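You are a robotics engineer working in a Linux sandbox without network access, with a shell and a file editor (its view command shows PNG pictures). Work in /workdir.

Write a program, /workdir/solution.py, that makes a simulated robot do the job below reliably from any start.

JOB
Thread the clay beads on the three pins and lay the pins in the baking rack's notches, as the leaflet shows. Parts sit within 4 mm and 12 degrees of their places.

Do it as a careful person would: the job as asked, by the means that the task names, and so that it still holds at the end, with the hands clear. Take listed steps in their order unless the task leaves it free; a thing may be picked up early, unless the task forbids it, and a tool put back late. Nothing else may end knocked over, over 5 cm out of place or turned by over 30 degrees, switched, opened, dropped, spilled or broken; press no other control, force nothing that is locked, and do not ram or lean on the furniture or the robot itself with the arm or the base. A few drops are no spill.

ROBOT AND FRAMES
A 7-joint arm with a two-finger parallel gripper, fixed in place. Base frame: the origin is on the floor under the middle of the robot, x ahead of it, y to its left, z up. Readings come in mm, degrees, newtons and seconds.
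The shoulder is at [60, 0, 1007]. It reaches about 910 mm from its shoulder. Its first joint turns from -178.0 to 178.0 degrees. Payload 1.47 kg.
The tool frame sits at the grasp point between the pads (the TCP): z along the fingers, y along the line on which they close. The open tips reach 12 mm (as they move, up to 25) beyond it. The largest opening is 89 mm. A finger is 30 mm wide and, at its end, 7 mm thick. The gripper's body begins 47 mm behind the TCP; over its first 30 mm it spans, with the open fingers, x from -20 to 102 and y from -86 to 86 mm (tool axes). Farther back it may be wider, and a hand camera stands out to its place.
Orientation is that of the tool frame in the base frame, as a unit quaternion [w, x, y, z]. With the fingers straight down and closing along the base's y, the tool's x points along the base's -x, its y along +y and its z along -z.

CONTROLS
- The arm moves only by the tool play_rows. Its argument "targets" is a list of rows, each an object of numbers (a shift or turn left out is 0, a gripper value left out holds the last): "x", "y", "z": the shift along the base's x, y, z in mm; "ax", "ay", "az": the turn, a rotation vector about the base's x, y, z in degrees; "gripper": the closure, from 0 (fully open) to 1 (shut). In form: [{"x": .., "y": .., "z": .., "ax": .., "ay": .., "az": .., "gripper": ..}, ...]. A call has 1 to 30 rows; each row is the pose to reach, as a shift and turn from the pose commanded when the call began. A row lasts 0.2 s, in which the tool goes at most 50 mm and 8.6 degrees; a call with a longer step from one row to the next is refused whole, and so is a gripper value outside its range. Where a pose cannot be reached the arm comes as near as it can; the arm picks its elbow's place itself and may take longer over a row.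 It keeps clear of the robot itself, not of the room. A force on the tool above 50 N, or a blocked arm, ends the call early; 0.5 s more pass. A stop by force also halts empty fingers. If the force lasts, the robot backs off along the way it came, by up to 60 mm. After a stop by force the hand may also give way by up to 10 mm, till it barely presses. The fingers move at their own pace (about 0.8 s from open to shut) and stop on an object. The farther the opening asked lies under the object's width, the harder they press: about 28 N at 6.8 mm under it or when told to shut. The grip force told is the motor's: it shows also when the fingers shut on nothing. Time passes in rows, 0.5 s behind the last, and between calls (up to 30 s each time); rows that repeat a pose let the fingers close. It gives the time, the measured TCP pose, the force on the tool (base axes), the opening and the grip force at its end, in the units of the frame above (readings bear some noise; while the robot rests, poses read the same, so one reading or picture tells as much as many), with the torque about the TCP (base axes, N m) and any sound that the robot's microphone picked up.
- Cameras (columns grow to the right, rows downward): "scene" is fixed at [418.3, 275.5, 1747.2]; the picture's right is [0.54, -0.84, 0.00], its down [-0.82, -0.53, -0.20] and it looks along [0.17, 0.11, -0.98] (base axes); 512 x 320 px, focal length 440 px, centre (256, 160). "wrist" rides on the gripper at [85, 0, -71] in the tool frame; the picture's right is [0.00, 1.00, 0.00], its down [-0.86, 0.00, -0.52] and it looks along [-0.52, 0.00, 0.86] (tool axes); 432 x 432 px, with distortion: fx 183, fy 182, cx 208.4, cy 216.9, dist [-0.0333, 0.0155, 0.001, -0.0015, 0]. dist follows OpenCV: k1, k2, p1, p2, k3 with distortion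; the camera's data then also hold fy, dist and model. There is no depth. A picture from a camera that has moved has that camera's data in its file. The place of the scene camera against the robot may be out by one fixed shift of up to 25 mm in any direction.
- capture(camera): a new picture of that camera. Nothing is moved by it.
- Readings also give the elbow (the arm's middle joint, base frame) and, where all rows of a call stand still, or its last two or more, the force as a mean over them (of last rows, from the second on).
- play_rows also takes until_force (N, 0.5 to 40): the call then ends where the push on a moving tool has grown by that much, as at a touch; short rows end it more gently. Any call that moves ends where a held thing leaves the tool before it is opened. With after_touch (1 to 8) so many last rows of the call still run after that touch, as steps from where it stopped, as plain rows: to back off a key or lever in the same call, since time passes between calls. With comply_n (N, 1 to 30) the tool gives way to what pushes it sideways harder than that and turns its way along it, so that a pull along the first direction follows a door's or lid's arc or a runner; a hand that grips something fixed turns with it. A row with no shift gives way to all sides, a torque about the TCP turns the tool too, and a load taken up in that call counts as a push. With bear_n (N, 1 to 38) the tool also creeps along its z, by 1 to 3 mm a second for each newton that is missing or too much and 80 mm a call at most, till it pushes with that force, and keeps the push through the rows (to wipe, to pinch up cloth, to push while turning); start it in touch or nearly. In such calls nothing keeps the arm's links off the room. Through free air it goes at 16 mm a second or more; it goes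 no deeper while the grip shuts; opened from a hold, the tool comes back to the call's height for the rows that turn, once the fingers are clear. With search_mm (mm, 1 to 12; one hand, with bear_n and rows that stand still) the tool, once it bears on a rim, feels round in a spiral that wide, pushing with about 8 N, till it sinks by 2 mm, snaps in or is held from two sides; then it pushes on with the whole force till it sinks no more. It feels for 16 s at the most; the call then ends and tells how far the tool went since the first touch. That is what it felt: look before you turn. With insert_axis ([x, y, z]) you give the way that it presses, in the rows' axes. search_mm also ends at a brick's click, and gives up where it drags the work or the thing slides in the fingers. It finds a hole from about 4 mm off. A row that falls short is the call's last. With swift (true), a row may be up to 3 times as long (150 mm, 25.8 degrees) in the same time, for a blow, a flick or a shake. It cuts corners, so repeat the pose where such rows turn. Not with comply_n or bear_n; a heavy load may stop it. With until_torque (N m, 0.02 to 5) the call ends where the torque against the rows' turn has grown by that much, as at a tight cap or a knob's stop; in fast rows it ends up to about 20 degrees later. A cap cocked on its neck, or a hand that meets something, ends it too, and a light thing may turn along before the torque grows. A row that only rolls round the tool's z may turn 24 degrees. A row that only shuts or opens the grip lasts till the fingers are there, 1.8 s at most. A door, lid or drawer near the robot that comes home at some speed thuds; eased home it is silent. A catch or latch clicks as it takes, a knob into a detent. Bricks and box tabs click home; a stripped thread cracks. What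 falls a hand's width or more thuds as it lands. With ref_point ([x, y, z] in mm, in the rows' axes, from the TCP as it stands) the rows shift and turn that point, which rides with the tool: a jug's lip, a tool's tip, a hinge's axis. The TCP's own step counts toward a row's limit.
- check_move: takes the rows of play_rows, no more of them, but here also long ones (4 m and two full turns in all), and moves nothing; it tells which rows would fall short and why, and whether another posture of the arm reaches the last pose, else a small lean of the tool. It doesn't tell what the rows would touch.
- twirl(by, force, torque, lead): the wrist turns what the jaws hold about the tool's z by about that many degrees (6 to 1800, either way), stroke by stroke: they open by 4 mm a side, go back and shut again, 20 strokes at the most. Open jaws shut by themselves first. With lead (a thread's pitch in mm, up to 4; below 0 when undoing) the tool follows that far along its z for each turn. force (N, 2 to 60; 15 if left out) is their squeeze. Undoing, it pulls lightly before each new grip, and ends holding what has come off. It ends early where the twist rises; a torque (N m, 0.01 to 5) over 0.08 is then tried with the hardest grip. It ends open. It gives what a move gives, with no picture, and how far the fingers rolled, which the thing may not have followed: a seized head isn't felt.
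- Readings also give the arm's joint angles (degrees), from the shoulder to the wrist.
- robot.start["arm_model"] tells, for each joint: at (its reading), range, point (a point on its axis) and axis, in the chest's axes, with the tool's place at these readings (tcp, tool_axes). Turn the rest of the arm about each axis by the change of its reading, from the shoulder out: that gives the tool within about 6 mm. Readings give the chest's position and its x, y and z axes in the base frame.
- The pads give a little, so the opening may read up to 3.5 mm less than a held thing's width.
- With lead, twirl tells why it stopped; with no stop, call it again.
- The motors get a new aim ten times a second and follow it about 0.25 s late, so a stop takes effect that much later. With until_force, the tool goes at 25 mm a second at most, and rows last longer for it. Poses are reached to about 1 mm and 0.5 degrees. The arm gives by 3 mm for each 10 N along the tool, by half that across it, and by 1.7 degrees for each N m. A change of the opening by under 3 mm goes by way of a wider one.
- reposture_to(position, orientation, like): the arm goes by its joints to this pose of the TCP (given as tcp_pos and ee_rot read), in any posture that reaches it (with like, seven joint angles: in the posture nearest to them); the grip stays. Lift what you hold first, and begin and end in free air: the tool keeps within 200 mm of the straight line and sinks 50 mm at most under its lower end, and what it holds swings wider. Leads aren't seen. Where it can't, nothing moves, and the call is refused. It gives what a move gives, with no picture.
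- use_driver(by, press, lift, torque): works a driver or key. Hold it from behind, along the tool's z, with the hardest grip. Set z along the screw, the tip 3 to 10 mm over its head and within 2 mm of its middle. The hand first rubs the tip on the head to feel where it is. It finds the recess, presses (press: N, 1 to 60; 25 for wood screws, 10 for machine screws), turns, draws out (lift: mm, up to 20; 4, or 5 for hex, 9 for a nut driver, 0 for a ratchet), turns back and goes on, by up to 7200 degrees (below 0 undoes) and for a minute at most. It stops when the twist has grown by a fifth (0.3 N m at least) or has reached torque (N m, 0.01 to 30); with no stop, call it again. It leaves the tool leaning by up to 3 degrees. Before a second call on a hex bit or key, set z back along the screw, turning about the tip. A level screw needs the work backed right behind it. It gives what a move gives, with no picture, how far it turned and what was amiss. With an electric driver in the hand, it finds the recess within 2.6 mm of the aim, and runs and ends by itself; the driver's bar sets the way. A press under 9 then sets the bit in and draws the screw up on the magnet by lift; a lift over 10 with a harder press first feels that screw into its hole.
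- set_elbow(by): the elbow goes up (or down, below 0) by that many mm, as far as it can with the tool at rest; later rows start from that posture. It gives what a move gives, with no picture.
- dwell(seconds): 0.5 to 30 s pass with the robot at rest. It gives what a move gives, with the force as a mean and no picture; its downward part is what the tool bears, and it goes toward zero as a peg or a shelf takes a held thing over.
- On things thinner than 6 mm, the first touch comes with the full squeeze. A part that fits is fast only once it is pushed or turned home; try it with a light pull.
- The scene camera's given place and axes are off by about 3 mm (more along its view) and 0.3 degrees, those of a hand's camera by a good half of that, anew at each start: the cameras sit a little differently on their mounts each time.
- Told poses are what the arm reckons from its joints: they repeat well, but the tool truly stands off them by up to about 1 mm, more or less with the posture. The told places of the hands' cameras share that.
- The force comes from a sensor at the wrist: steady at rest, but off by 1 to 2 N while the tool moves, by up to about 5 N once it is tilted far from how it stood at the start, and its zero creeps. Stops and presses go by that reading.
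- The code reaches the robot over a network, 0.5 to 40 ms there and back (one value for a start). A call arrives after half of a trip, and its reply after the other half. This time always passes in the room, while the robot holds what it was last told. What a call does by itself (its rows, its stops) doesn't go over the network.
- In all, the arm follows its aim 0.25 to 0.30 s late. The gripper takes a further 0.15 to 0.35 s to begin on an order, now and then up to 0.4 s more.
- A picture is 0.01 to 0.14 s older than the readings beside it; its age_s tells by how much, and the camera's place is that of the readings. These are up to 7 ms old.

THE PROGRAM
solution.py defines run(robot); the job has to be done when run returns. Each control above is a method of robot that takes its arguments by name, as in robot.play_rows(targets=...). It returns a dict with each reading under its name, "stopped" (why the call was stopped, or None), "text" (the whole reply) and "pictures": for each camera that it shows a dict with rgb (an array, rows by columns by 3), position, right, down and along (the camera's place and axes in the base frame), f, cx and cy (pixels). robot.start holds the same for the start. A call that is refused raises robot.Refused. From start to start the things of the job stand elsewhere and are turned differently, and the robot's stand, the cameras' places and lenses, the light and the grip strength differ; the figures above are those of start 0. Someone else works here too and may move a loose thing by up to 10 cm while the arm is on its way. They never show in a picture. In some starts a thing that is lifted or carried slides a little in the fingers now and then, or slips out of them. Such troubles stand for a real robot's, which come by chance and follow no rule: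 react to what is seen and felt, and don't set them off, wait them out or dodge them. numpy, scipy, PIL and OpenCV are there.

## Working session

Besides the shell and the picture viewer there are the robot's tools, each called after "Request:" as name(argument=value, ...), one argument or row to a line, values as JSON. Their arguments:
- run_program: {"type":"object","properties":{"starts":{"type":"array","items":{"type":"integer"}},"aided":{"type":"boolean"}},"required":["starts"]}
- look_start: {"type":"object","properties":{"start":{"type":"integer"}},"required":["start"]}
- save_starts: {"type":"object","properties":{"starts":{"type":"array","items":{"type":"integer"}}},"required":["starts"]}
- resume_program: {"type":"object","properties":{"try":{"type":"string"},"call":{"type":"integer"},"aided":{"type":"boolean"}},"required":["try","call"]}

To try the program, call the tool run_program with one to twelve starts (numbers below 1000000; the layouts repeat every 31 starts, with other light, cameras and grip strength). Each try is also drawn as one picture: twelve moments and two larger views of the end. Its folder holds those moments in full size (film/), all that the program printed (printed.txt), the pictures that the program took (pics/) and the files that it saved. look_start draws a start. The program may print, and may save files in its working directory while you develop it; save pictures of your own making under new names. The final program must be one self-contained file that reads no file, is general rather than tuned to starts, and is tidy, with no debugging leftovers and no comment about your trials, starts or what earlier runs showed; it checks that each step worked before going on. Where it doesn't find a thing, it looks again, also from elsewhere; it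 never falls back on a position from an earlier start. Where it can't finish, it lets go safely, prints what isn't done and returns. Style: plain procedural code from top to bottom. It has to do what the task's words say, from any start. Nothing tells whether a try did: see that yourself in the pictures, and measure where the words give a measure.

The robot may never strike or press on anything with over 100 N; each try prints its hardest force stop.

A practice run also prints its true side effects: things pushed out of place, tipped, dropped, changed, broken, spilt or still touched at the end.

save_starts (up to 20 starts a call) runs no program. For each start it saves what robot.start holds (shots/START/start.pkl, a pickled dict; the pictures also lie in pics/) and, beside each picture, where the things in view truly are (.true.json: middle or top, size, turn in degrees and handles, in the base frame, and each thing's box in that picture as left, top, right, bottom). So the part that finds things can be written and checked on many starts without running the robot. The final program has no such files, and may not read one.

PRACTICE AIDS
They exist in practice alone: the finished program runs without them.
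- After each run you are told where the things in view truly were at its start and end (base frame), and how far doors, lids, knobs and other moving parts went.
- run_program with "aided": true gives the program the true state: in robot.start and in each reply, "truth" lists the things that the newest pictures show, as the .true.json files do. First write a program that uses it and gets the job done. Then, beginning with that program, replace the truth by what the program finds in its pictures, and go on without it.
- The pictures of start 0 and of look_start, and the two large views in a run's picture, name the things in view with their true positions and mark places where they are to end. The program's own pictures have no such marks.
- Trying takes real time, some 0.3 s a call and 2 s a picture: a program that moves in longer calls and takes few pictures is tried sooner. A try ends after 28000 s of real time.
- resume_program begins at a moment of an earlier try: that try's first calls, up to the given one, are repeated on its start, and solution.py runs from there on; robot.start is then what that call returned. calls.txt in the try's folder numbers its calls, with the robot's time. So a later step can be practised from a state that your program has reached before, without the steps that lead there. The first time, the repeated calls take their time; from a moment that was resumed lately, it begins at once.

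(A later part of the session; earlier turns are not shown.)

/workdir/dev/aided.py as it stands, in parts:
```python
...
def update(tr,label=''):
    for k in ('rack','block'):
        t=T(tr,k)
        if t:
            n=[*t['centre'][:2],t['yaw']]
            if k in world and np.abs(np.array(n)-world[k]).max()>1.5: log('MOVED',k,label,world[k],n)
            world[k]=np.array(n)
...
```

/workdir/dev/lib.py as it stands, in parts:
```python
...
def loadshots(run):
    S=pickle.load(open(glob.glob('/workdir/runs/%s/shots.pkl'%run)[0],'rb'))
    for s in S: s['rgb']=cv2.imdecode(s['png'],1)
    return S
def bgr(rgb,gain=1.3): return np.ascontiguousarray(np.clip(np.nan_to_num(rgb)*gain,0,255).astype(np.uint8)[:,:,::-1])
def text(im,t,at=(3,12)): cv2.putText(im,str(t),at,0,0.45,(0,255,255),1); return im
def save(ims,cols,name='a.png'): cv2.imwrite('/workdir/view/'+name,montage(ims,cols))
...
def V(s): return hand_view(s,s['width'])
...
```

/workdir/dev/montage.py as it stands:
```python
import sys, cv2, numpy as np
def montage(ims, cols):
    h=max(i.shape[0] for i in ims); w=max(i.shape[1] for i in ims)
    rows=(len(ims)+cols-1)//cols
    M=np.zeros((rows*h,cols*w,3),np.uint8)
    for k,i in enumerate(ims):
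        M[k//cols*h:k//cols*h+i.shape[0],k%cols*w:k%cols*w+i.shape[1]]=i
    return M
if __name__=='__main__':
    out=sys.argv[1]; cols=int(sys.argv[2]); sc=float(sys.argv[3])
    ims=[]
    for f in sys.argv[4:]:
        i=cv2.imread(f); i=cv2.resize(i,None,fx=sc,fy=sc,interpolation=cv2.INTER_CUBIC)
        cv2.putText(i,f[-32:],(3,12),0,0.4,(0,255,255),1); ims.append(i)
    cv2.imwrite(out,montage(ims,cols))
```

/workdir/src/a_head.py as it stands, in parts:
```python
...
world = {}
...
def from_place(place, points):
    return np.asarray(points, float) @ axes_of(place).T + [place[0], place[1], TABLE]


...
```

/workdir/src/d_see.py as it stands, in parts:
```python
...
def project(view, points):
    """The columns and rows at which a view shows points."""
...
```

```bash
cd /workdir && cat src/e_mat.py src/f_beads.py src/z_dev.py
```

```text
# ---------------------------------------------------------------- finding the mat, the leaflet, the block and the rack

def rough_mat(views):
    """The place of the dark, bluish mat, or None."""
    points = grid((-100, -1000, TABLE), (1100, 1000, TABLE), 8.0)[:, :, 0]
    votes = np.zeros(points.shape[:2])
    for view in views:
        colours = np.log(sample(cv2.blur(view["rgb"], (3, 3)), project(view, points)))
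        colours -= np.nanmedian(colours, axis=(0, 1))
        bluer = colours[..., 2] - colours[..., 0]
        votes += np.where((bluer > 0.1) & (colours[..., 1] < -0.2), 2.0, -1.0 * np.isfinite(bluer))
    place, score = best_rectangles(np.sign(votes), points, MAT_HALF, 40.0)[0]
    place[2] = outward(place) + wrap(2.0 * (place[2] - outward(place))) / 2.0
    log("rough mat", place, score)  # DEV
    return place if score > 0.5 else None


def fit_outline(views, place, points, darker, spans):
    """Fit an outline whose points have a darker side, searching within ever smaller spans."""
    images = [np.log(view["rgb"][..., 0]) for view in views]
    for span in spans:
        offsets = grid((-1, -1, -1), (1, 1, 1), (0.1, 0.1, 0.5)).reshape(-1, 3)
        trials = place + offsets * [span, span, min(span / 10.0, 3.0)]
        bright, dark = (placed(trials, points + way * max(span / 8.0, 2.5) * darker) for way in (-1, 1))
        steps = [sample(image, project(view, bright)) - sample(image, project(view, dark))
                 for view, image in zip(views, images)]
        place = trials[np.nansum(np.clip(steps, -0.1, 0.6), axis=(0, 2)).argmax()]
    return place


def fit_mat(views, place):
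    """The mat's place, from its near edge and its sides."""
    x, y = MAT_HALF
    points = np.vstack([np.linspace((-x, -y, 0), (-x, y, 0), 30), np.linspace((-x, -y, 0), (x, -y, 0), 30),
                        np.linspace((-x, y, 0), (x / 2.0, y, 0), 30)])
    darker = np.repeat([(1, 0, 0), (0, 1, 0), (0, -1, 0)], 30, axis=0)
    return fit_outline(views, place, points, darker, (50.0, 10.0))


def fit_leaflet(views):
    """The place of the middle of the white leaflet's foot, which is at the far side of the mat."""
    y, rise = LEAFLET_HALF_WIDTH, np.array([np.sin(np.radians(LEAFLET_LEAN)), 0.0, np.cos(np.radians(LEAFLET_LEAN))])
    side = np.outer(np.linspace(5.0, 130.0, 20), rise)
    points = np.vstack([np.linspace((0, -y, 0), (0, y, 0), 30), side + (0, -y, 0), side + (0, y, 0)])
    darker = np.repeat([-rise, (0, -1, 0), (0, 1, 0)], (30, 20, 20), axis=0)
    guess = np.r_[from_place(world["mat"], [130, 20, 0])[:2], world["mat"][2]]
    return fit_outline(views, guess, points, darker, (100.0, 30.0, 10.0))


def table_points(height, step):
    """A grid over the part of the table where the job's things may be."""
    corners = from_place(world["mat"], grid((-425, -350, height), (370, 325, height), (795, 675, 1)).reshape(-1, 3))
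    points = grid(corners.min(0), corners.max(0), step)[:, :, 0]
    return points, (np.abs(to_place(world["mat"], points)[..., :2] - [-27.0, -12.0]) < [398.0, 338.0]).all(-1)


def plan_of(views, colour, height, step):
    """A map of a colour at a height over the table, and its points."""
    points, inside = table_points(height, step)
    shares = np.array([np.where(hidden(view, points, room_boxes()[2:3]), np.nan,
                                sample(tinted(view, colour), project(view, points))) for view in views])
    return np.nansum(shares, axis=0) / np.maximum(np.isfinite(shares).sum(0), 1) * inside, points


def fit_block(views, place, widths=(2.0, 1.2)):
    edges = np.vstack([rim(BLOCK_HALF, BLOCK_TOP, 20.0), rim(BLOCK_HALF, 0.0, 50.0)])
    return fit_edges(views, place, edges, block_boxes, widths)


def rough_block(views):
    """The place of the wooden block, up to half a turn, or None."""
    plan, points = plan_of(views, "wood", BLOCK_TOP - 6.0, 4.0)
    place, score = best_rectangles(plan, points, BLOCK_HALF, 12.0)[0]
    log("rough block", place, score)  # DEV
    return fit_block(views, place, (4.0, 2.0, 1.2))[0] if score > 0.35 else None


def rack_walls(rack):
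    walls = [box(rack, (x - 1.2, -75, 0), (x + 1.2, 75, 45)) for x in (-38.5, 38.5)]
    return walls + [box(rack, (-82, y - 10, 24), (36, y + 10, 42)) for y in world["laid"]]


def fit_rack(views, place, widths=(2.0, 1.2)):
    edges = [rim((50.0, 85.0), RACK_FLOOR, 22.0), rim(LABEL_HALF, RACK_FLOOR, 15.0, (0.0, LABEL_Y))]
    for x in (-40.0, -37.0, 37.0, 40.0):
        edges += [pieces([(x, a, 46), (x, b, 46)], 18.0) for a, b in ((-75, -57.5), (-42.5, -7.5), (7.5, 42.5), (57.5, 75))]
        edges += [pieces([(x, -75, 46), (x, -75, RACK_FLOOR), (x, 75, RACK_FLOOR), (x, 75, 46)], 50.0)]
    return fit_edges(views, place, np.vstack(edges), rack_walls, widths)


def rough_rack(views):
    """The place of the rack, which its red label gives away, or None."""
    plan, points = plan_of(views, "red", RACK_FLOOR, 2.5)
    fits = []
    for label, score in best_rectangles(plan, points, LABEL_HALF, 7.0, count=3):
        for yaw in (label[2], label[2] + 180.0) if score > 0.12 else ():
            fits.append(fit_rack(views, np.r_[label[:2] - LABEL_Y * heading(yaw + 90.0)[:2], yaw], (3.0, 2.0, 1.2)))
            log("rough rack", score, *fits[-1])  # DEV
    place, quality = max(fits, key=lambda fit: fit[1], default=(None, 0.0))
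    return place if quality > 0.05 else None


# ---------------------------------------------------------------- finding beads

def rings(view, centres, radii):
    """The pixels of rings round points, square to the line of sight: [point, ring, way round, 2]."""
    sight = centres - view["position"]
    across = np.cross(sight, view["down"])
    upward = np.cross(sight, across)
    middle = project(view, centres)
    spokes = [project(view, centres + way / np.linalg.norm(way, axis=1, keepdims=True)) - middle
              for way in (across, upward)]
    turns = np.radians(np.arange(0.0, 360.0, 22.5))[:, None]
    circle = spokes[0][:, None] * np.cos(turns) + spokes[1][:, None] * np.sin(turns)
    return middle[:, None, None] + np.reshape(radii, (-1, 1, 1)) * circle[:, None]


def ball_score(view, tint, centres):
    """How well a tint fills a bead's outline at these points, and ends there, on all sides."""
    values = sample(tint, rings(view, centres, (5.5, 8.0, 13.0, 15.5)))
    steps = np.sort(np.nan_to_num(np.minimum(values[:, :2].mean(1) - values[:, 2:].mean(1), 1.0)), axis=1)
    return 0.5 * steps[:, 2:6].mean(1) + 0.5 * steps.mean(1)


def hole_depth(view, centre):
    """How much darker the middle of a bead's top is than the rest of it: near 0 if there is no hole."""
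    tops = centre + grid((-2.5, -2.5, 10), (2.5, 2.5, 10), 0.5).reshape(-1, 3)
    around = np.array([5.8 * heading(turn) for turn in range(0, 360, 45)])
    light = np.log(view["rgb"].max(-1))
    ring = np.sort(sample(light, project(view, tops[:, None] + around)), axis=1)[:, 1]
    depths = np.nan_to_num(ring - sample(light, project(view, tops)))
    return depths.max(), tops[depths.argmax()] - 10.0 * UP


def in_sight(view, points):
    """Which points on the table a view shows well enough to find a bead there."""
    sight = points - view["position"]
    steep = -sight[:, 2] > 0.68 * np.linalg.norm(sight, axis=1)
    shown = np.isfinite(sample(view["rgb"][..., 0], project(view, points)))
    return steep & shown & ~hidden(view, points, room_boxes()[:3] + block_boxes(world["block"]) + rack_boxes(world["rack"]))


def beads_in(view):
    """The beads that a view shows on the table."""
    points, inside = table_points(BEAD_LENGTH / 2.0, 3.0)
    points = points[inside]
    points = points[in_sight(view, points)]
    pixels, found = project(view, points), []
    for colour in ("red", "orange", "yellow", "green", "blue", "purple", "white"):
        tint = tinted(view, colour)
        filled = np.nan_to_num(tint, nan=float(np.nanmedian(tint)))
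        likely = cv2.GaussianBlur(filled, (0, 0), 4.0) - cv2.GaussianBlur(filled, (0, 0), 14.0)
        centres = points[sample(likely, pixels) > 0.1]
        scores = ball_score(view, tint, centres) if len(centres) else np.zeros(0)
        while scores.max(initial=0.0) > 0.2:
            near = np.linalg.norm(centres - centres[scores.argmax()], axis=1) < 15.0
            weights = np.maximum(scores[near] - 0.75 * scores.max(), 0.0)
            centre = weights @ centres[near] / weights.sum()
            hole, under_hole = hole_depth(view, centre)
            sight = view["position"] - centre
            found.append({"colour": colour, "centre": centre, "score": scores.max(), "hole": hole, "by hole": under_hole,
                          "slant": np.degrees(np.arccos(sight[2] / np.linalg.norm(sight))), "range": np.linalg.norm(sight)})
            scores[near] = 0.0
    return found


def held_bead(view, hold):
    """Where the held bead's middle is in the tool frame, near hold, and how clearly its hole shows."""
    image = softened(view["whole"], 0.6)
    sight = (hold - CAMERA_ON_TOOL) / np.linalg.norm(hold - CAMERA_ON_TOOL)
    ways = np.array([np.cross(sight, [0.0, 1.0, 0.0]), [0.0, 1.0, 0.0]])

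    def score(shifts):
        centres = (hold + shifts @ ways) @ view["tool axes"].T + view["tool"]
        values = sample(image, rings(view, centres, (1.7, 3.9, 9.0, 11.5)))
        hole = np.tanh(np.linalg.norm(values[:, 0] - values[:, 1], axis=-1) / 0.25)
        outline = np.tanh(np.linalg.norm(values[:, 2] - values[:, 3], axis=-1) / 0.25)
        return np.sort(hole, axis=1)[:, :12].mean(1) + 0.7 * outline[:, [2, 3, 4, 5, 6, 10, 11, 12, 13, 14]].mean(1)

    shifts = grid((-9, -2.4), (9, 2.4), 0.3).reshape(-1, 2)
    scores = score(shifts)
    return hold + middle_of_top(shifts, scores, 1.5) @ ways, scores.max()


def middle_of_top(points, scores, radius):
    """The weighted middle of the points round the one that scores best."""
    near = np.linalg.norm(points - points[scores.argmax()], axis=1) < radius
    weights = np.maximum(scores[near] - (0.75 * scores.max() + 0.25 * np.median(scores)), 0.0) + 1e-9
    return weights @ points[near] / weights.sum()


def wire_tip(views, hole, lowest):
    """The tip of the pin that stands in a hole, from its wire above a height, and how clearly that shows."""
    foot = from_place(world["block"], [0.0, hole, 0.0])
    heights = np.linspace(lowest, STANDING_TIP - 3.0, 24)
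    shifts = grid((-7, -7, 0), (7, 7, 0), 0.25).reshape(-1, 3)
    wires = foot + heights[:, None] * UP + shifts[:, None] * (heights[:, None] / STANDING_TIP)
    scores, clearness = -0.004 * (shifts ** 2).sum(1), []
    for view in views:
        across = 3.3 * heading(azimuth_of(foot - view["position"]) + 90.0)
        image = softened(view["rgb"], 0.5)
        left, middle, right = (sample(image, project(view, wires + way * across)) for way in (-1, 0, 1))
        steps = [np.linalg.norm(np.nan_to_num(middle - side).reshape(len(shifts), 8, 3, 3).mean(2), axis=-1)
                 for side in (left, right)]
        ridge = np.tanh(np.minimum(*steps) / 0.25).mean(1)
        scores = scores + ridge
        clearness.append(ridge)
    clear = min(ridge[scores.argmax()] - np.median(ridge) for ridge in clearness)
    return foot + STANDING_TIP * UP + middle_of_top(shifts, scores, 2.0), clear


LOG = []
def log(*a):
    LOG.append(' '.join(['%.0f'%arm['reading']['time_s']]+[str(np.round(x,1).tolist() if isinstance(x,np.ndarray) else (round(x,2) if isinstance(x,float) else x)) for x in a]))
    open('log.txt','a').write(LOG[-1]+'\n')
import pickle
SHOTS=[]; LABEL=['']
def keep_shot(r):
    import sys
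    p=dict(r['pictures']['wrist']); f=sys._getframe(2)
    p['label']=LABEL[0] or f.f_code.co_name; p['truth']=r.get('truth'); p['tcp']=measured(); p['width']=arm['reading']['width']; p['time']=arm['reading']['time_s']; p['shift']=arm['camera shift']
    p['png']=cv2.imencode('.png',p.pop('rgb'))[1]; p['world']=pickle.loads(pickle.dumps(world)); SHOTS.append(p)
    log('shot',len(SHOTS)-1,p['label'])
```

```bash
cd /workdir && cat dev/aided.py dev/lib.py dev/mk.sh dev/ev.sh
```

```text
VIEWS=[]
def snap(robot,label):
    LABEL[0]=label; VIEWS.append(look(robot)); del VIEWS[:-6]; r=SHOTS[-1]
    for t in r['truth']:
        if 'clay bead' in t['name'] and t['centre'][2]<755 and label not in ('rest','survey'):
            if not any(b['colour'] in t['name'] and np.linalg.norm(b['centre']-t['centre'])<3 for b in world['beads']):
                same=[b for b in world['beads'] if b['colour'] in t['name'] and not any(b['colour'] in u['name'] and np.linalg.norm(b['centre']-u['centre'])<3 for u in r['truth'])]
                if same:
                    b=min(same,key=lambda b:np.linalg.norm(b['centre']-t['centre']))
                    if np.linalg.norm(b['centre']-t['centre'])<110 and t['tilt']<20: log('MOVED bead',label,b['centre'],t); b['centre']=np.array(t['centre'])
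    update(r['truth'],label)
    return r['truth']
def T(tr,name,near=None):
    c=[t for t in tr if name in t['name']]
    if near is not None: c.sort(key=lambda t:np.linalg.norm(np.array(t['centre'])-near))
    return c[0] if c else None
def inhand(tr,name,what):
    p,R=measured(); t=T(tr,name,p)
    if t: log('HELD',what,R.T@(np.array(t['centre'])-p),t['tilt'],t['centre'],arm['reading']['width'])
    else: log('HELD',what,'unseen',arm['reading']['width'])
def cam_pose(point,az,lean=31.0): return tool_pose(np.asarray(point,float),CAMERA_ON_TOOL,az,lean)
def bead_hold(lean):
    a=8.0/(np.cos(np.radians(lean))+np.sin(np.radians(lean)))
    return np.array([a-15,0,25-a])
def update(tr,label=''):
    for k in ('rack','block'):
        t=T(tr,k)
        if t:
            n=[*t['centre'][:2],t['yaw']]
            if k in world and np.abs(np.array(n)-world[k]).max()>1.5: log('MOVED',k,label,world[k],n)
            world[k]=np.array(n)
def look_over(robot,point,height,label):
    go_to_look(robot,np.r_[point[:2],TABLE],height); return snap(robot,label)
def lost(robot,name):
    log('LOST',name,arm['reading']['text']); set_opening(robot,38); travel(robot,rest_pose()); tr=snap(robot,'lostrest')
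    for t in tr:
        if name in t['name']:
            log('  is',t)
            if t['tilt']>20 and t['centre'][2]>700: look_over(robot,np.array(t['centre']),190,'lying')
def run(robot):
    try: job(robot)
    finally: pickle.dump(SHOTS,open('shots.pkl','wb'))
def job(robot):
    read_start(robot)
    V=[view_of(robot.start['pictures']['scene']),hand_view(robot.start['pictures']['wrist'],FULL_OPENING)]
    world.update(mat=rough_mat(V),laid=[],beads=[],standing={y:[] for y in HOLE_YS})
    leave_start(robot)
    tr=snap(robot,'rest'); world['mat']=fit_mat(VIEWS,world['mat'])
    seen={}
    for x,y in ((-150,130),(40,130),(40,-170),(-150,-170)):
        tr=look_over(robot,from_place(world['mat'],[x,y,0]),310,'survey')
        for t in tr:
            if 'clay bead' in t['name']: seen[tuple(t['centre'])]=t
    arm['camera shift']=camera_shift(VIEWS); world['mat']=fit_mat(VIEWS,world['mat']); log('mat',world['mat'],arm['camera shift'])
    world['beads']=[dict(colour=t['name'].split()[0],centre=np.array(t['centre'])) for t in seen.values()]
    log('beads',len(world['beads']))
    set_opening(robot,38)
    for notch,colours in LEAFLET:
        hole=min(world['standing'],key=lambda y:np.linalg.norm(from_place(world['block'],[0,y,0])[:2]-SHOULDER[:2]))
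        for colour in colours:
            bead=[b for b in world['beads'] if b['colour']==colour][0]
            for attempt in range(4):
                c=bead['centre']; shape=hand_balls(38); boxes=obstacles([bead])
                opts=sorted(itertools.product(range(-100,101,10),(45,50,40,55,35,60,30)),key=lambda o:abs(o[0])+6*abs(o[1]-45))
                opts=[tool_pose(c,bead_hold(l),outward(c)+a,l) for a,l in opts]
                room=lambda g:min(clearance([raised(g,h) for h in (0,12,25,45,70)],shape,boxes),spare_reach(g)-5,spare_reach(raised(g,70))-5)
                for g in roomy(opts,room,8):
                    if travel(robot,raised(g,50),[g]): break
                else: log('NO GRASP'); return
                log('grasp',colour,g,room(g))
                tr=snap(robot,'hover '+colour); t=T(tr,colour+' clay bead',c)
                if t is None or np.linalg.norm(t['centre']-c)>3:
                    log('MOVED target',c,t)
                    if t is None: travel(robot,rest_pose()); t=T(snap(robot,'rest2'),colour+' clay bead',c)
                    bead['centre']=np.array(t['centre']); continue
                move(robot,[raised(g,25)]); move(robot,[g],step=5,touch=5)
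                w=set_opening(robot,0)
                if w<15: log('MISSED'); set_opening(robot,38); move(robot,[raised(g,50)]); snap(robot,'missed'); continue
                break
            world['beads']=[b for b in world['beads'] if b is not bead]
            move(robot,[raised(g,50)]); inhand(snap(robot,'lifted '+colour),colour+' clay bead','lifted')
            if arm['reading']['width']<15: lost(robot,colour); continue
            lean=g[4]; hold=bead_hold(lean); n=len(world['standing'][hole])
            tip=from_place(world['block'],[0,hole,STANDING_TIP]); boxes=obstacles([hole]); shape=hand_balls(36)
            depth=STANDING_TIP-STANDING_COLLAR-20*n-10-5
            opts=[tool_pose(tip,hold,outward(tip)+a,lean) for a in sorted(range(-100,101,10),key=lambda a:abs(abs(a)-35)+15*(a>0))]
            def sides(g): return [shifted(g,UP*25+85*heading(g[3]+a)) for a in (145,-145)]
            room=lambda g:min(clearance([raised(g,h) for h in np.linspace(-depth,30,6)]+sides(g),shape,boxes),spare_reach(raised(g,30))-5,*[spare_reach(v)-5 for v in sides(g)])
            for g in roomy(opts,room,10):
                views=sides(g)
                if travel(robot,views[0],[views[1],raised(g,20),raised(g,-depth)]): break
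            else: log('NO THREAD'); return
            tr=snap(robot,'side '+colour); inhand(tr,colour+' clay bead','side')
            move(robot,[views[1]]); tr=snap(robot,'side '+colour)
            if arm['reading']['width']<15: lost(robot,colour); continue
            p,R=measured(); t=T(tr,colour+' clay bead',p); h=R.T@(np.array(t['centre'])-p); h[1]=0
            if np.linalg.norm(h-hold)>2 or t['tilt']>3: log('SLID',h,t); hold=h; lean=lean
            tip=from_place(world['block'],[0,hole,STANDING_TIP]); tip=np.array(T(tr,'baking pin',tip)['centre'])+UP*68
            g=tool_pose(tip,hold,g[3],lean)
            move(robot,[raised(g,25),raised(g,16)]); tr=snap(robot,'above '+colour); inhand(tr,colour+' clay bead','above')
            if arm['reading']['width']<15: lost(robot,colour); continue
            ok=move(robot,[raised(g,-depth)],step=5,touch=4); log('THREAD',ok,arm['pose'][2]-g[2])
            if arm['pose'][2]-g[2]>-15: log('BLOCKED'); snap(robot,'blocked'); return
            set_opening(robot,38); world['standing'][hole].append(colour)
            move(robot,[raised(g,25),views[0]]); tr=snap(robot,'threaded '+colour); log('ON',T(tr,colour+' clay bead',tip))
        move(robot,[views[1]]); snap(robot,'threaded2')
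        look_over(robot,from_place(world['rack'],[0,0,0]),200,'rack'); rack=world['rack']
        tip=from_place(world['block'],[0,hole,STANDING_TIP]); boxes=obstacles([hole]); G=np.array([-15.,0,13]); cover=13
        done=False
        for lean,a,roll,wind in sorted(itertools.product((80,75,85,70),range(-60,61,15),(0,15,-15,30,-30),(0,)),key=lambda o:abs(o[0]-79)+abs(o[1])+abs(o[2])+40*o[3]):
            G[2]=17
            g=tool_pose(tip-UP*cover,G,outward(tip)+a,lean); pre=shifted(g,UP*25-50*heading(g[3]))
            seat=from_place(rack,[PIN_TIP_X+1.0-cover,notch,LYING_AXIS]); rel=wrap(rack[2]-outward(seat))
            if wind:
                if abs(rel)<150: continue
                rel-=360*np.sign(rel)
            lay=tool_pose(seat,G,outward(seat)+rel,lean-90,roll)
            if min(spare_reach(g),spare_reach(raised(g,60)),spare_reach(raised(lay,40)))<8: continue
            shape=hand_balls(20)
            if clearance(steps_between(pre,g,10,5),shape,boxes)<6 or clearance([lay,raised(lay,20),raised(lay,45)],shape,obstacles([hole,'rack']))<5: continue
            d=tool_axes(g).T@UP; load=[balls(G-d*118,G-d*20,10.,10)]; full=np.vstack([hand_balls(4),*load])
            up=shifted(g,UP*75-10*heading(g[3])); mid=np.r_[SHOULDER[:2]+520*heading(outward(tip))[:2],TABLE+245,outward(tip),lean-75,0]
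            q=posture_for(up,joint_angles())
            if q is None: continue
            r1=next(routes(up,q,mid,full,boxes),None)
            if r1 is None: continue
            r2=next(routes(mid,r1[-1][1],raised(lay,45),full,boxes),None)
            if r2 is None or np.isinf(solve_posture(lay,r2[-1][1])[1]): continue
            log('try lay',lean,a,roll,wind,len(r1),len(r2))
            if travel(robot,pre,[g,up]): done=True; break
        if not done: log('NO LAY'); return
        set_opening(robot,20); snap(robot,'prepin'); move(robot,[g],step=5,touch=4); set_opening(robot,0)
        del world['standing'][hole]
        move(robot,[raised(g,30),up],step=12); inhand(snap(robot,'pinlift'),'baking pin','lift')
        assert travel(robot,mid,load=load); inhand(snap(robot,'pinmid'),'baking pin','mid'); assert travel(robot,raised(lay,45),[lay],load=load); tr=snap(robot,'pinover'); inhand(tr,'baking pin','over')
        if arm['reading']['width']<2: lost(robot,'pin'); return
        if np.abs(world['rack']-rack).max()>3: log('RACK MOVED UNDER PIN'); return
        move(robot,[raised(lay,20)],step=15); ok=move(robot,[raised(lay,1)],step=4,touch=4); log('LAY',ok,arm['pose'][2]-lay[2])
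        set_opening(robot,20); move(robot,[raised(lay,45)],step=15); world['laid'].append(notch); set_opening(robot,32)
        tr=look_over(robot,from_place(rack,[0,notch,0]),190,'laid')
        def report(tr):
            out=[]
            for t in tr:
                q=to_place(world['rack'],t['centre'])
                if abs(q[1]-notch)<15 and abs(q[0])<45 and 'rack' not in t['name']: out+=[t['name'].split()[0],q]
            log('LAID',*out)
        report(tr)
        c=from_place(rack,[9.5,notch,33]); shape=hand_balls(30); boxes=obstacles(['rack']); H=np.array([0,0,19.])
        opts=[tool_pose(c,H,outward(c)+wrap(rack[2]+f-outward(c)),0,r) for r in (0,10,-10,20,-20) for f in sorted((0,180),key=lambda f:abs(wrap(rack[2]+f-outward(c))))]
        room=lambda g:min(clearance([g,raised(g,20),raised(g,40)],shape,boxes),spare_reach(raised(g,35))-5)
        for g in roomy(opts,room,5):
            if travel(robot,raised(g,35),[g]): break
        else: log('NO SPREAD'); continue
        move(robot,[g],step=5,touch=4); set_opening(robot,17); move(robot,[shifted(g,3.5*heading(rack[2]))],step=1,touch=5); set_opening(robot,30); move(robot,[raised(g,35)],step=15)
        report(look_over(robot,from_place(rack,[0,notch,0]),190,'spread'))
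        set_opening(robot,38)
    look_over(robot,from_place(world['rack'],[0,0,0]),200,'end'); log('DONE')
import sys,pickle,glob,json,numpy as np,cv2
sys.path.insert(0,'/workdir/dev')
from montage import montage
src=''.join(open(f).read() for f in sorted(glob.glob('/workdir/src/[a-y]_*.py')))
exec(compile(src,'/workdir/src/all','exec'))
def log(*a): pass
def start_of(s): return pickle.load(open(f'/workdir/shots/{s}/start.pkl','rb'))
def truth_of(s):
    out={}
    for c in ('scene','wrist'):
        t=json.load(open(f'/workdir/shots/{s}/pics/000_{c}.true.json'))
        t=t if isinstance(t,list) else t.get('things',t.get('truth'))
        for x in t: out[(x['name'],tuple(x['centre']))]=x
    return list(out.values())
def loadshots(run):
    S=pickle.load(open(glob.glob('/workdir/runs/%s/shots.pkl'%run)[0],'rb'))
    for s in S: s['rgb']=cv2.imdecode(s['png'],1)
    return S
def bgr(rgb,gain=1.3): return np.ascontiguousarray(np.clip(np.nan_to_num(rgb)*gain,0,255).astype(np.uint8)[:,:,::-1])
def text(im,t,at=(3,12)): cv2.putText(im,str(t),at,0,0.45,(0,255,255),1); return im
def save(ims,cols,name='a.png'): cv2.imwrite('/workdir/view/'+name,montage(ims,cols))
np.set_printoptions(suppress=True,precision=1,linewidth=200)
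arm['camera shift']=np.zeros(3)
def V(s): return hand_view(s,s['width'])
def T(tr,name,near=None):
    c=[t for t in tr if name in t['name']]
    if near is not None: c.sort(key=lambda t:np.linalg.norm(np.array(t['centre'])-near))
    return c[0] if c else None
def runs(*pats): return [d.split('/')[-1] for p in pats for d in sorted(glob.glob('/workdir/runs/'+p+'*')) if glob.glob(d+'/shots.pkl')]
def calibrate(S):
    arm['camera shift']=np.zeros(3); arm['camera shift']=camera_shift([V(s) for s in S if s['width']>87][:6]); return arm['camera shift']
def draw(im,view,place,edges,col,sc=1,off=(0,0)):
    for a,b in (project(view,from_place(place,edges))-off+0.5)*sc-0.5:
        if np.abs([a,b]).max()<3000: cv2.line(im,tuple((a*16).astype(int).tolist()),tuple((b*16).astype(int).tolist()),col,1,cv2.LINE_AA,4)
    return im
def place(t): return np.array([*t['centre'][:2],t['yaw']])
def diff(p,t,sym=360): return None if p is None else np.r_[p[:2]-t[:2],(p[2]-t[2]+sym/2)%sym-sym/2]
#!/bin/bash
cd /workdir; cat src/[a-y]_*.py src/z_dev.py "$@" > solution.py; python -m pyflakes solution.py 2>/dev/null | head
#!/bin/bash
for d in /workdir/runs/$1*; do echo "== $(basename $d) settle $(grep -c settle $d/log.txt) refused $(grep -c REFUSED $d/log.txt) noroute $(grep -c 'no route' $d/log.txt)"; grep -E "MOVED|THREAD False|LAY F|NO |LOST|SLID|MISSED|BLOCK|  is|HELD over|SHORT|fall short" $d/log.txt | cut -c1-${2:-170}; done
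```

View /workdir/start0/pics/000_scene.png

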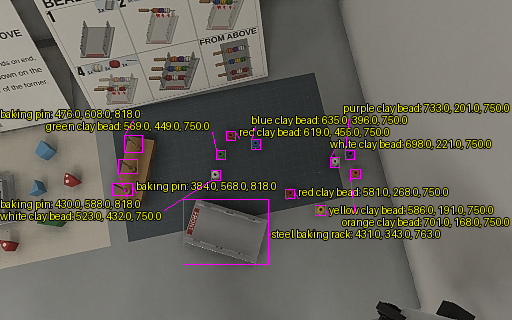

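```bash
cd /workdir && cat dev/e2.py dev/e5.py dev/e1.py; ls runs; cat runs/013_start29/log.txt | cut -c1-200 | tail -90
```

```text
exec(open('/workdir/dev/lib.py').read())
import time
TP={};FP={};MISS=[];tt=[]
for r in runs(*sys.argv[1:]):
    S=loadshots(r); d=calibrate(S)
    world.clear(); world.update(S[5]['world']); leaf=fit_leaflet([V(s) for s in S[:5]])
    for i,s in enumerate(S):
        if not s['label'].split()[0] in('rest','survey','hover','rack','missed'): continue
        world.update(s['world']); world['leaflet']=leaf
        for k in('rack','block'):
            t=T(s['truth'],k); world[k]=place(t) if t else s['world'].get(k,S[5]['world'][k])
        v=V(s); t0=time.time(); F=beads_in(v); tt.append(time.time()-t0)
        B=[t for t in s['truth'] if 'clay bead' in t['name'] and t['centre'][2]<752]
        for f in F:
            m=[t for t in B if f['colour'] in t['name'] and np.linalg.norm(f['centre']-t['centre'])<8]
            if m: TP.setdefault(f['colour'],[]).append((f['score'],f['hole'],f['slant'],np.linalg.norm(f['centre']-m[0]['centre']),np.linalg.norm(f['by hole']-m[0]['centre']))); m[0]['hit']=1
            else: FP.setdefault(f['colour'],[]).append((f['score'],f['hole'],r[4:],i,to_place(world['mat'],f['centre'])[:2].round(),[t['name'].split()[0] for t in B if np.linalg.norm(f['centre']-t['centre'])<15]))
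        for t in B:
            c=np.array([t['centre']])
            if 'hit' not in t and in_sight(v,c)[0] and np.isfinite(sample(v['rgb'],rings(v,c,(13,)))).all(): MISS.append((r[4:],i,t['name'].split()[0],project(v,c)[0].round()))
np.set_printoptions(precision=2)
print('time',np.mean(tt))
for k,a in TP.items():
    a=np.array(a); print(k,len(a),'score',np.percentile(a[:,0],[0,2,10,50]),'hole',np.percentile(a[:,1],[0,2,10,50]),'err',np.percentile(a[:,3],[50,90,100]),'byhole',np.percentile(a[:,4],[50,90,100]))
for k,a in FP.items():
    print('FP',k,len(a))
    for f in sorted(a,key=lambda f:-f[0]-min(f[1],.4))[:5]: print('   %.2f %.2f'%f[:2],*f[2:])
print('MISS',len(MISS),*MISS[:12],sep='\n ')
exec(open('/workdir/dev/lib.py').read())
np.set_printoptions(precision=2)
hold=np.array([8/2**.5-15,0,25-8/2**.5])
for r in runs(*sys.argv[1:]):
    S=loadshots(r); d=calibrate(S).copy(); E=[]
    for i in range(len(S)-1):
        if S[i]['label'].startswith('side') and S[i+1]['label'].startswith('side'):
            W=[V(S[i]),V(S[i+1])]; world.update(S[i+1]['world']); v=W[1]
            hole=min(world['standing'],key=lambda y:np.linalg.norm(from_place(world['block'],[0,y,0])[:2]-SHOULDER[:2]))
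            world['block'],q=fit_block(W,world['block']); b=from_place(world['block'],[0,hole,146])
            tip,c=wire_tip(W,hole,max(95,STANDING_COLLAR+20*len(world['standing'][hole])+8))
            tt=np.array(T(S[i+1]['truth'],'baking pin',b-68*UP)['centre'])+68*UP
            H=[held_bead(w,hold) for w in W]; t=T(S[i+1]['truth'],'clay bead',v['tool']); 
            hb=v['tool']+v['tool axes']@H[1][0]-t['centre']
            E.append(np.r_[(b-tt)[:2],(tip-tt)[:2],hb[:2],(b-tt-hb)[:2],(tip-tt-hb)[:2],q,c,H[1][1],np.linalg.norm(H[0][0]-H[1][0]),np.linalg.norm(tip-b)])
    if not E: continue
    E=np.array(E); n=lambda k:np.linalg.norm(E[:,k:k+2],axis=1)
    print(r,len(E),d,*['%s %.1f/%.1f'%(a,n(k).mean(),n(k).max()) for a,k in(('block',0),('wire',2),('held',4),('block-held',6),('wire-held',8))],'minq',E[:,10:13].min(0),'max',E[:,13:].max(0))
    ALL=globals().setdefault('ALL',[]); ALL.append(E)
E=np.vstack(ALL)
for w in (0,.3,.4,.5,.6,1):
    ww=w*(E[:,11:12]>0.1); e=np.linalg.norm(E[:,6:8]*(1-ww)+E[:,8:10]*ww,axis=1); print('W',w,np.percentile(e,[50,90,97,100]))
exec(open('/workdir/dev/lib.py').read())
import time
def place(t): return np.array([*t['centre'][:2],t['yaw']])
def diff(p,t,sym=360): return None if p is None else np.r_[p[:2]-t[:2],(p[2]-t[2]+sym/2)%sym-sym/2]
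for r in runs(*sys.argv[1:]):
    S=loadshots(r); d=calibrate(S); W=[V(s) for s in S[:5]]; tr=sum([s['truth'] for s in S[:5]],[])
    world.clear(); world.update(laid=[],beads=[],standing={y:[] for y in HOLE_YS}); t0=time.time()
    world['mat']=fit_mat(W[:1],S[0]['world']['mat']); m1=world['mat']; l1=fit_leaflet(W[:1])
    world['mat']=fit_mat(W,world['mat']); world['leaflet']=fit_leaflet(W); t1=time.time()
    L=T(sum([s['truth'] for s in S],[]),'bead leaflet'); lt=np.r_[np.array(L['centre'][:2])-96.5*heading(L['yaw']+90)[:2],L['yaw']+90]
    sc=[]; log=lambda *a: sc.append(round(a[-1],2))
    b=rough_block(W); t2=time.time(); k=rough_rack(W); t3=time.time()
    print(r,'mat1',m1-world['mat'],'leaf',diff(l1,lt),diff(world['leaflet'],lt),'block',diff(b,place(T(tr,'block')),180),'rack',diff(k,place(T(tr,'rack'))),sc,np.round([t1-t0,t2-t1,t3-t2],1))
002_start1
004_start1
005_start32
006_start32
007_start1
008_start0
008_start2
008_start6
008_start9
009_start6
010_start0
010_start13
010_start6
011_start0
011_start19
011_start22
011_start29
011_start4
011_start6
012_start6
013_start12
013_start19
013_start22
013_start23
013_start29
013_start4
014_start4
015_start22
309 shot 67 above white
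309 HELD above [-10.0, -0.2, 19.3] 0 [630.0, -89.0, 902.0] 20.0
312 at [625.3, -83.7, 854.3, -48.8, 45.0, 0.0] [0.4, -0.2, 0.4, 0.0, 0.0, -0.1] [6.0, 18.0, -8.0, 123.0, -80.0, 29.0, 117.0] [-0.5, -0.1, 0.3] 20.0 
312 THREAD True -51.9
313 grip 38 37.7 0.0 [-0.5, -0.2, -0.1]
316 at [616.1, 1.4, 931.3, -48.8, 45.0, 0.0] [0.1, -0.5, -0.2, -0.1, -0.1, 0.0] [12.0, 8.0, -1.0, 123.0, -64.0, 42.0, 107.0] [-0.8, 0.0, 0.5] 37.7 
316 shot 68 threaded white
316 ON {'name': 'white clay bead', 'centre': [630.0, -89.0, 829.0], 'size': [21.0, 20.0, 20.0], 'yaw': -91.0, 'tilt': 0, 'foot_top_z': [819.0, 839.0]}
316 leg [4.0, 57.0, -1.0, 63.0, -47.0, 71.0, 114.0]
318 at [737.0, -115.9, 820.3, -90.3, 45.0, 0.0] [0.4, -0.4, 0.5, 0.0, -0.0, 0.0] [5.0, 57.0, -4.0, 63.0, -45.0, 70.0, 113.0] [-1.1, 0.1, 0.0] 37.7 
318 grasp red [737.0, -115.9, 770.3, -90.3, 45.0, 0.0] 9.94
318 shot 69 hover red
319 at [737.0, -115.9, 795.3, -90.3, 45.0, 0.0] [0.4, 0.0, 0.0, 0.2, -0.0, -0.0] [6.0, 60.0, -4.0, 63.0, -45.0, 69.0, 115.0] [-0.5, -0.8, -0.1] 37.7 
320 at [737.0, -115.9, 770.3, -90.3, 45.0, 0.0] [-0.1, 0.1, 0.0, 0.2, -0.0, -0.0] [6.0, 62.0, -4.0, 62.0, -45.0, 67.0, 116.0] [-0.8, -0.3, 0.1] 37.7 
323 grip 0 19.6 27.5 [0.0, -0.4, 1.9]
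324 at [737.0, -115.9, 820.3, -90.3, 45.0, 0.0] [-0.5, 0.2, -0.2, 0.0, -0.1, -0.1] [6.0, 57.0, -5.0, 64.0, -44.0, 70.0, 113.0] [-0.3, -0.1, -0.1] 19.6 
324 shot 70 lifted red
324 HELD lifted [-9.7, 0.4, 20.1] 0 [736.0, -123.0, 799.0] 19.6
324 leg [10.0, 8.0, 0.0, 123.0, -64.0, 42.0, 107.0]
326 at [616.1, 1.4, 931.3, -48.8, 45.0, 0.0] [-0.1, 0.2, -0.3, -0.1, 0.1, -0.0] [9.0, 8.0, 1.0, 123.0, -64.0, 43.0, 107.0] [-0.3, 0.0, 0.2] 19.6 
326 shot 71 side red
326 HELD side [-9.6, -0.1, 20.1] 0 [621.0, -4.0, 910.0] 19.6
328 at [542.7, -62.8, 931.3, -48.8, 45.0, 0.0] [1.0, -0.4, 0.8, -0.2, 0.2, -0.1] [5.0, -6.0, -3.0, 139.0, -70.0, 36.0, 107.0] [-0.5, 0.0, -0.3] 19.6 
328 shot 72 side red
329 at [625.3, -83.7, 922.3, -48.8, 45.0, 0.0] [-0.2, -0.5, 0.1, -0.1, 0.1, -0.0] [3.0, 10.0, -5.0, 124.0, -69.0, 33.0, 104.0] [-0.3, 0.1, 0.2] 19.6 
329 shot 73 above red
329 HELD above [-9.8, 0.1, 20.5] 0 [630.0, -90.0, 901.0] 19.6
332 at [625.3, -83.7, 874.3, -48.8, 45.0, 0.0] [0.5, 0.9, -0.1, -0.1, 0.1, -0.0] [4.0, 15.0, -6.0, 123.0, -77.0, 31.0, 113.0] [-0.2, -0.4, 0.3] 19.6 
332 THREAD True -32.02
333 grip 38 37.7 0.1 [-0.4, -0.1, 0.1]
335 at [616.1, 1.4, 931.3, -48.8, 45.0, 0.0] [0.1, -0.8, 0.1, -0.0, 0.1, 0.1] [10.0, 8.0, 1.0, 123.0, -64.0, 42.0, 107.0] [-0.3, -0.3, 0.2] 37.7 
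335 shot 74 threaded red
335 ON {'name': 'red clay bead', 'centre': [630.0, -89.0, 849.0], 'size': [21.0, 20.0, 20.0], 'yaw': 53.0, 'tilt': 0, 'foot_top_z': [839.0, 859.0]}
337 at [542.7, -62.8, 931.3, -48.8, 45.0, 0.0] [0.0, 0.5, -0.2, 0.1, -0.1, 0.1] [5.0, -6.0, -4.0, 140.0, -71.0, 36.0, 107.0] [-0.3, 0.2, -0.1] 37.7 
337 shot 75 threaded2
337 leg [-21.0, 22.0, -0.0, 111.0, 0.0, 36.0, -0.0]
340 at [606.7, -209.9, 853.3, -21.0, 11.0, 0.0] [0.2, 0.3, 0.2, -0.1, -0.0, 0.1] [-21.0, 22.0, -0.0, 110.0, 0.0, 36.0, -0.0] [-0.4, -0.3, -0.1] 37.7 
340 shot 76 rack
340 try lay 80 0 0 0 2 2
340 leg [-9.0, 1.0, -0.0, 157.0, 0.0, -59.0, -0.0]
343 at [566.5, -78.6, 1040.0, -8.8, 80.0, 0.0] [0.6, 0.2, 0.8, 0.1, -0.0, 0.1] [66.0, 61.0, -99.0, 153.0, -27.0, -73.0, 71.0] [-1.0, -0.1, -0.4] 37.7 
343 leg [-9.0, 31.0, -0.0, 152.0, 0.0, -83.0, 0.0]
346 at [566.5, -78.6, 915.7, -8.8, 80.0, 0.0] [-0.4, -1.1, -0.3, 0.1, -0.0, 0.3] [-9.0, 32.0, -1.0, 152.0, -0.0, -83.0, 1.0] [-0.7, -0.2, -0.2] 37.7 
348 grip 20 19.6 0.0 [-0.9, -0.2, -0.4]
348 shot 77 prepin
351 at [615.9, -86.3, 890.7, -8.8, 80.0, 0.0] [0.2, -0.1, -0.4, 0.1, -0.0, 0.3] [-8.0, 39.0, -0.0, 140.0, -0.0, -80.0, 1.0] [-1.0, 0.0, -0.3] 19.6 
352 grip 0 3.6 24.1 [-1.0, -0.2, -0.2]
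354 at [606.0, -84.8, 965.7, -8.8, 80.0, 0.0] [-0.5, 0.1, -0.6, 0.2, 0.3, -0.1] [-8.0, 23.0, -1.0, 148.0, -0.0, -71.0, 0.0] [-0.6, 0.0, -0.7] 3.6 
354 shot 78 pinlift
354 HELD lift [-68.8, 0.2, 25.6] 0 [619.0, -87.0, 893.0] 3.6
354 leg [-9.0, 4.0, -0.0, 102.0, 0.0, 70.0, 0.0]
354 REFUSED [573.8, -79.8, 1040.0, -8.8, 5.0, 0.0] it found no way there; nothing moved
354 leg [-8.0, 13.0, -0.0, 125.0, -0.0, -1.0, 0.0]
356 at [681.5, -96.8, 947.7, -8.9, 42.7, -0.0] [-0.2, 0.1, 0.0, 0.2, 0.0, 0.1] [-11.0, 13.0, 2.0, 125.0, -2.0, -1.0, 1.0] [-0.5, -0.2, -0.9] 3.6 
356 leg [-9.0, 4.0, -0.0, 102.0, 0.0, 70.0, 0.0]
358 at [573.8, -79.8, 1040.0, -8.8, 5.0, 0.0] [-0.2, -0.1, -0.3, -0.0, 0.2, 0.1] [-11.0, 4.0, 2.0, 102.0, -0.0, 69.0, 0.0] [-0.4, -0.8, -0.3] 3.6 
358 leg [-9.0, 5.0, -0.0, 109.0, 0.0, 61.0, 0.0]
359 at [573.8, -79.8, 985.0, -8.8, 5.0, 0.0] [-0.0, -0.2, -0.2, -0.0, 0.1, 0.0] [-11.0, 5.0, 2.0, 109.0, -0.0, 61.0, 0.0] [-0.6, -0.5, -0.6] 3.6 
359 shot 79 pinmid
359 HELD mid [-68.1, 0.1, 25.9] 75 [509.0, -70.0, 953.0] 3.6
359 leg [-30.0, 44.0, -0.0, 74.0, 10.0, 67.0, 55.0]
362 at [622.0, -295.7, 833.1, -90.0, -10.0, 0.0] [0.9, 0.8, 0.6, -0.1, -0.1, -0.0] [-30.0, 44.0, -2.0, 74.0, 11.0, 67.0, 55.0] [-0.8, -0.6, -0.4] 3.6 
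362 shot 80 pinover
362 HELD over [-69.4, 0.0, 26.2] 90 [623.0, -222.0, 820.0] 3.6
364 at [622.0, -295.7, 808.1, -90.0, -10.0, 0.0] [-0.2, 0.1, -0.1, -0.1, 0.0, -0.1] [-30.0, 46.0, -2.0, 75.0, 11.0, 64.0, 54.0] [-0.9, -0.5, -1.1] 3.6 
365 at [622.0, -295.7, 789.1, -90.0, -10.0, 0.0] [-0.2, -0.1, 0.2, -0.1, -0.1, -0.0] [-30.0, 48.0, -2.0, 76.0, 11.0, 62.0, 54.0] [-0.6, -0.7, -0.5] 3.6 
365 LAY True 1.04
367 grip 20 20.0 0.1 [-0.8, -0.5, -0.3]
368 at [622.0, -295.7, 833.1, -90.0, -10.0, 0.0] [-0.8, 0.2, -0.3, -0.1, 0.0, -0.1] [-29.0, 44.0, -2.0, 74.0, 11.0, 67.0, 54.0] [-0.8, -0.7, -0.7] 20.0 
369 grip 32 32.1 0.0 [-0.7, -0.5, -0.8]
369 leg [-22.0, 16.0, -0.0, 122.0, 0.0, 31.0, -0.0]
371 at [557.5, -208.0, 843.4, -22.7, 11.0, 0.0] [-0.2, 0.2, -0.1, 0.1, 0.2, -0.2] [-22.0, 16.0, -1.0, 122.0, 0.0, 30.0, 0.0] [-0.6, -0.4, -0.1] 32.1 
371 shot 81 laid
371 LAID red [-20.0, -50.0, 33.0] red [20.0, -50.0, 33.0] baking [-11.0, -50.0, 34.0] white [-0.0, -50.0, 33.0]
371 leg [-23.0, 36.0, -1.0, 90.0, 0.0, 54.0, 66.0]
373 at [622.0, -244.5, 827.0, -90.0, 0.0, 0.0] [0.4, -0.2, 0.4, -0.2, -0.1, 0.1] [-22.0, 36.0, -2.0, 90.0, 2.0, 54.0, 66.0] [-0.7, -0.7, 0.0] 32.1 
375 at [622.0, -244.5, 792.0, -90.0, 0.0, 0.0] [-0.3, 0.3, -0.1, -0.2, -0.1, 0.1] [-22.0, 39.0, -2.0, 91.0, 2.0, 50.0, 65.0] [-0.8, -0.4, -0.3] 32.1 
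376 grip 17 20.4 12.6 [-0.7, -0.3, -0.1]
378 at [622.0, -248.0, 792.0, -90.0, 0.0, 0.0] [-0.5, -0.3, -0.1, -0.2, -0.1, 0.1] [-22.0, 39.0, -2.0, 91.0, 2.0, 50.0, 65.0] [-0.7, -0.7, -0.2] 20.4 
379 grip 30 29.5 0.1 [-0.5, -0.8, -0.1]
380 at [622.0, -244.5, 827.0, -90.0, 0.0, 0.0] [-0.1, 0.0, 0.0, -0.2, -0.1, 0.2] [-22.0, 36.0, -2.0, 90.0, 2.0, 54.0, 65.0] [-0.9, -0.4, -0.4] 29.5 
380 leg [-22.0, 16.0, -0.0, 122.0, 0.0, 31.0, -0.0]
382 at [557.5, -208.0, 843.4, -22.7, 11.0, 0.0] [0.1, 0.3, 0.6, 0.1, 0.4, -0.1] [-23.0, 16.0, 0.0, 122.0, -0.0, 30.0, 0.0] [-1.0, -0.5, -0.2] 29.5 
382 shot 82 spread
382 LAID red [-19.0, -50.0, 33.0] red [24.0, -50.0, 33.0] baking [-10.0, -50.0, 34.0] white [4.0, -50.0, 33.0]
383 grip 38 37.7 0.1 [-0.4, -0.5, 0.1]
383 leg [-21.0, 22.0, -0.0, 111.0, 0.0, 36.0, -0.0]
384 at [606.7, -209.9, 853.3, -21.0, 11.0, 0.0] [0.1, 0.3, 0.4, -0.1, 0.1, -0.1] [-22.0, 22.0, 1.0, 111.0, -1.0, 36.0, 1.0] [-0.7, -0.1, 0.1] 37.7 
384 shot 83 end
384 DONE
```

```bash
cd /workdir && ls view shots/0 shots/0/pics runs/013_start29 && cat > dev/v1.py <<'E'
exec(open('/workdir/dev/lib.py').read())
ims=[]
for r in ('013_start29','013_start12','013_start19'):
    S=loadshots(r)
    for i,s in enumerate(S):
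        if s['label'] in ('laid',):
            v=V(s); world.update(s['world']); 
            c=project(v,from_place(world['rack'],[-10,world['laid'][-1],33])).astype(int)
            im=bgr(v['whole']); im=cv2.copyMakeBorder(im,100,100,100,100,0)[c[1]:c[1]+200,c[0]:c[0]+200]
            ims.append(text(cv2.resize(im,None,fx=2,fy=2,interpolation=cv2.INTER_CUBIC),r+' %d'%i))
save(ims,3)
E
python dev/v1.py
```

```text
runs/013_start29:
calls.txt
film
film.png
log.txt
pics
printed.txt
shots.pkl
solution.py

shots/0:
pics
start.pkl

shots/0/pics:
000_scene.json
000_scene.png
000_scene.true.json
000_wrist.json
000_wrist.png
000_wrist.true.json

view:
a.png
b.png
m1.png
m2.png
m3.png
```

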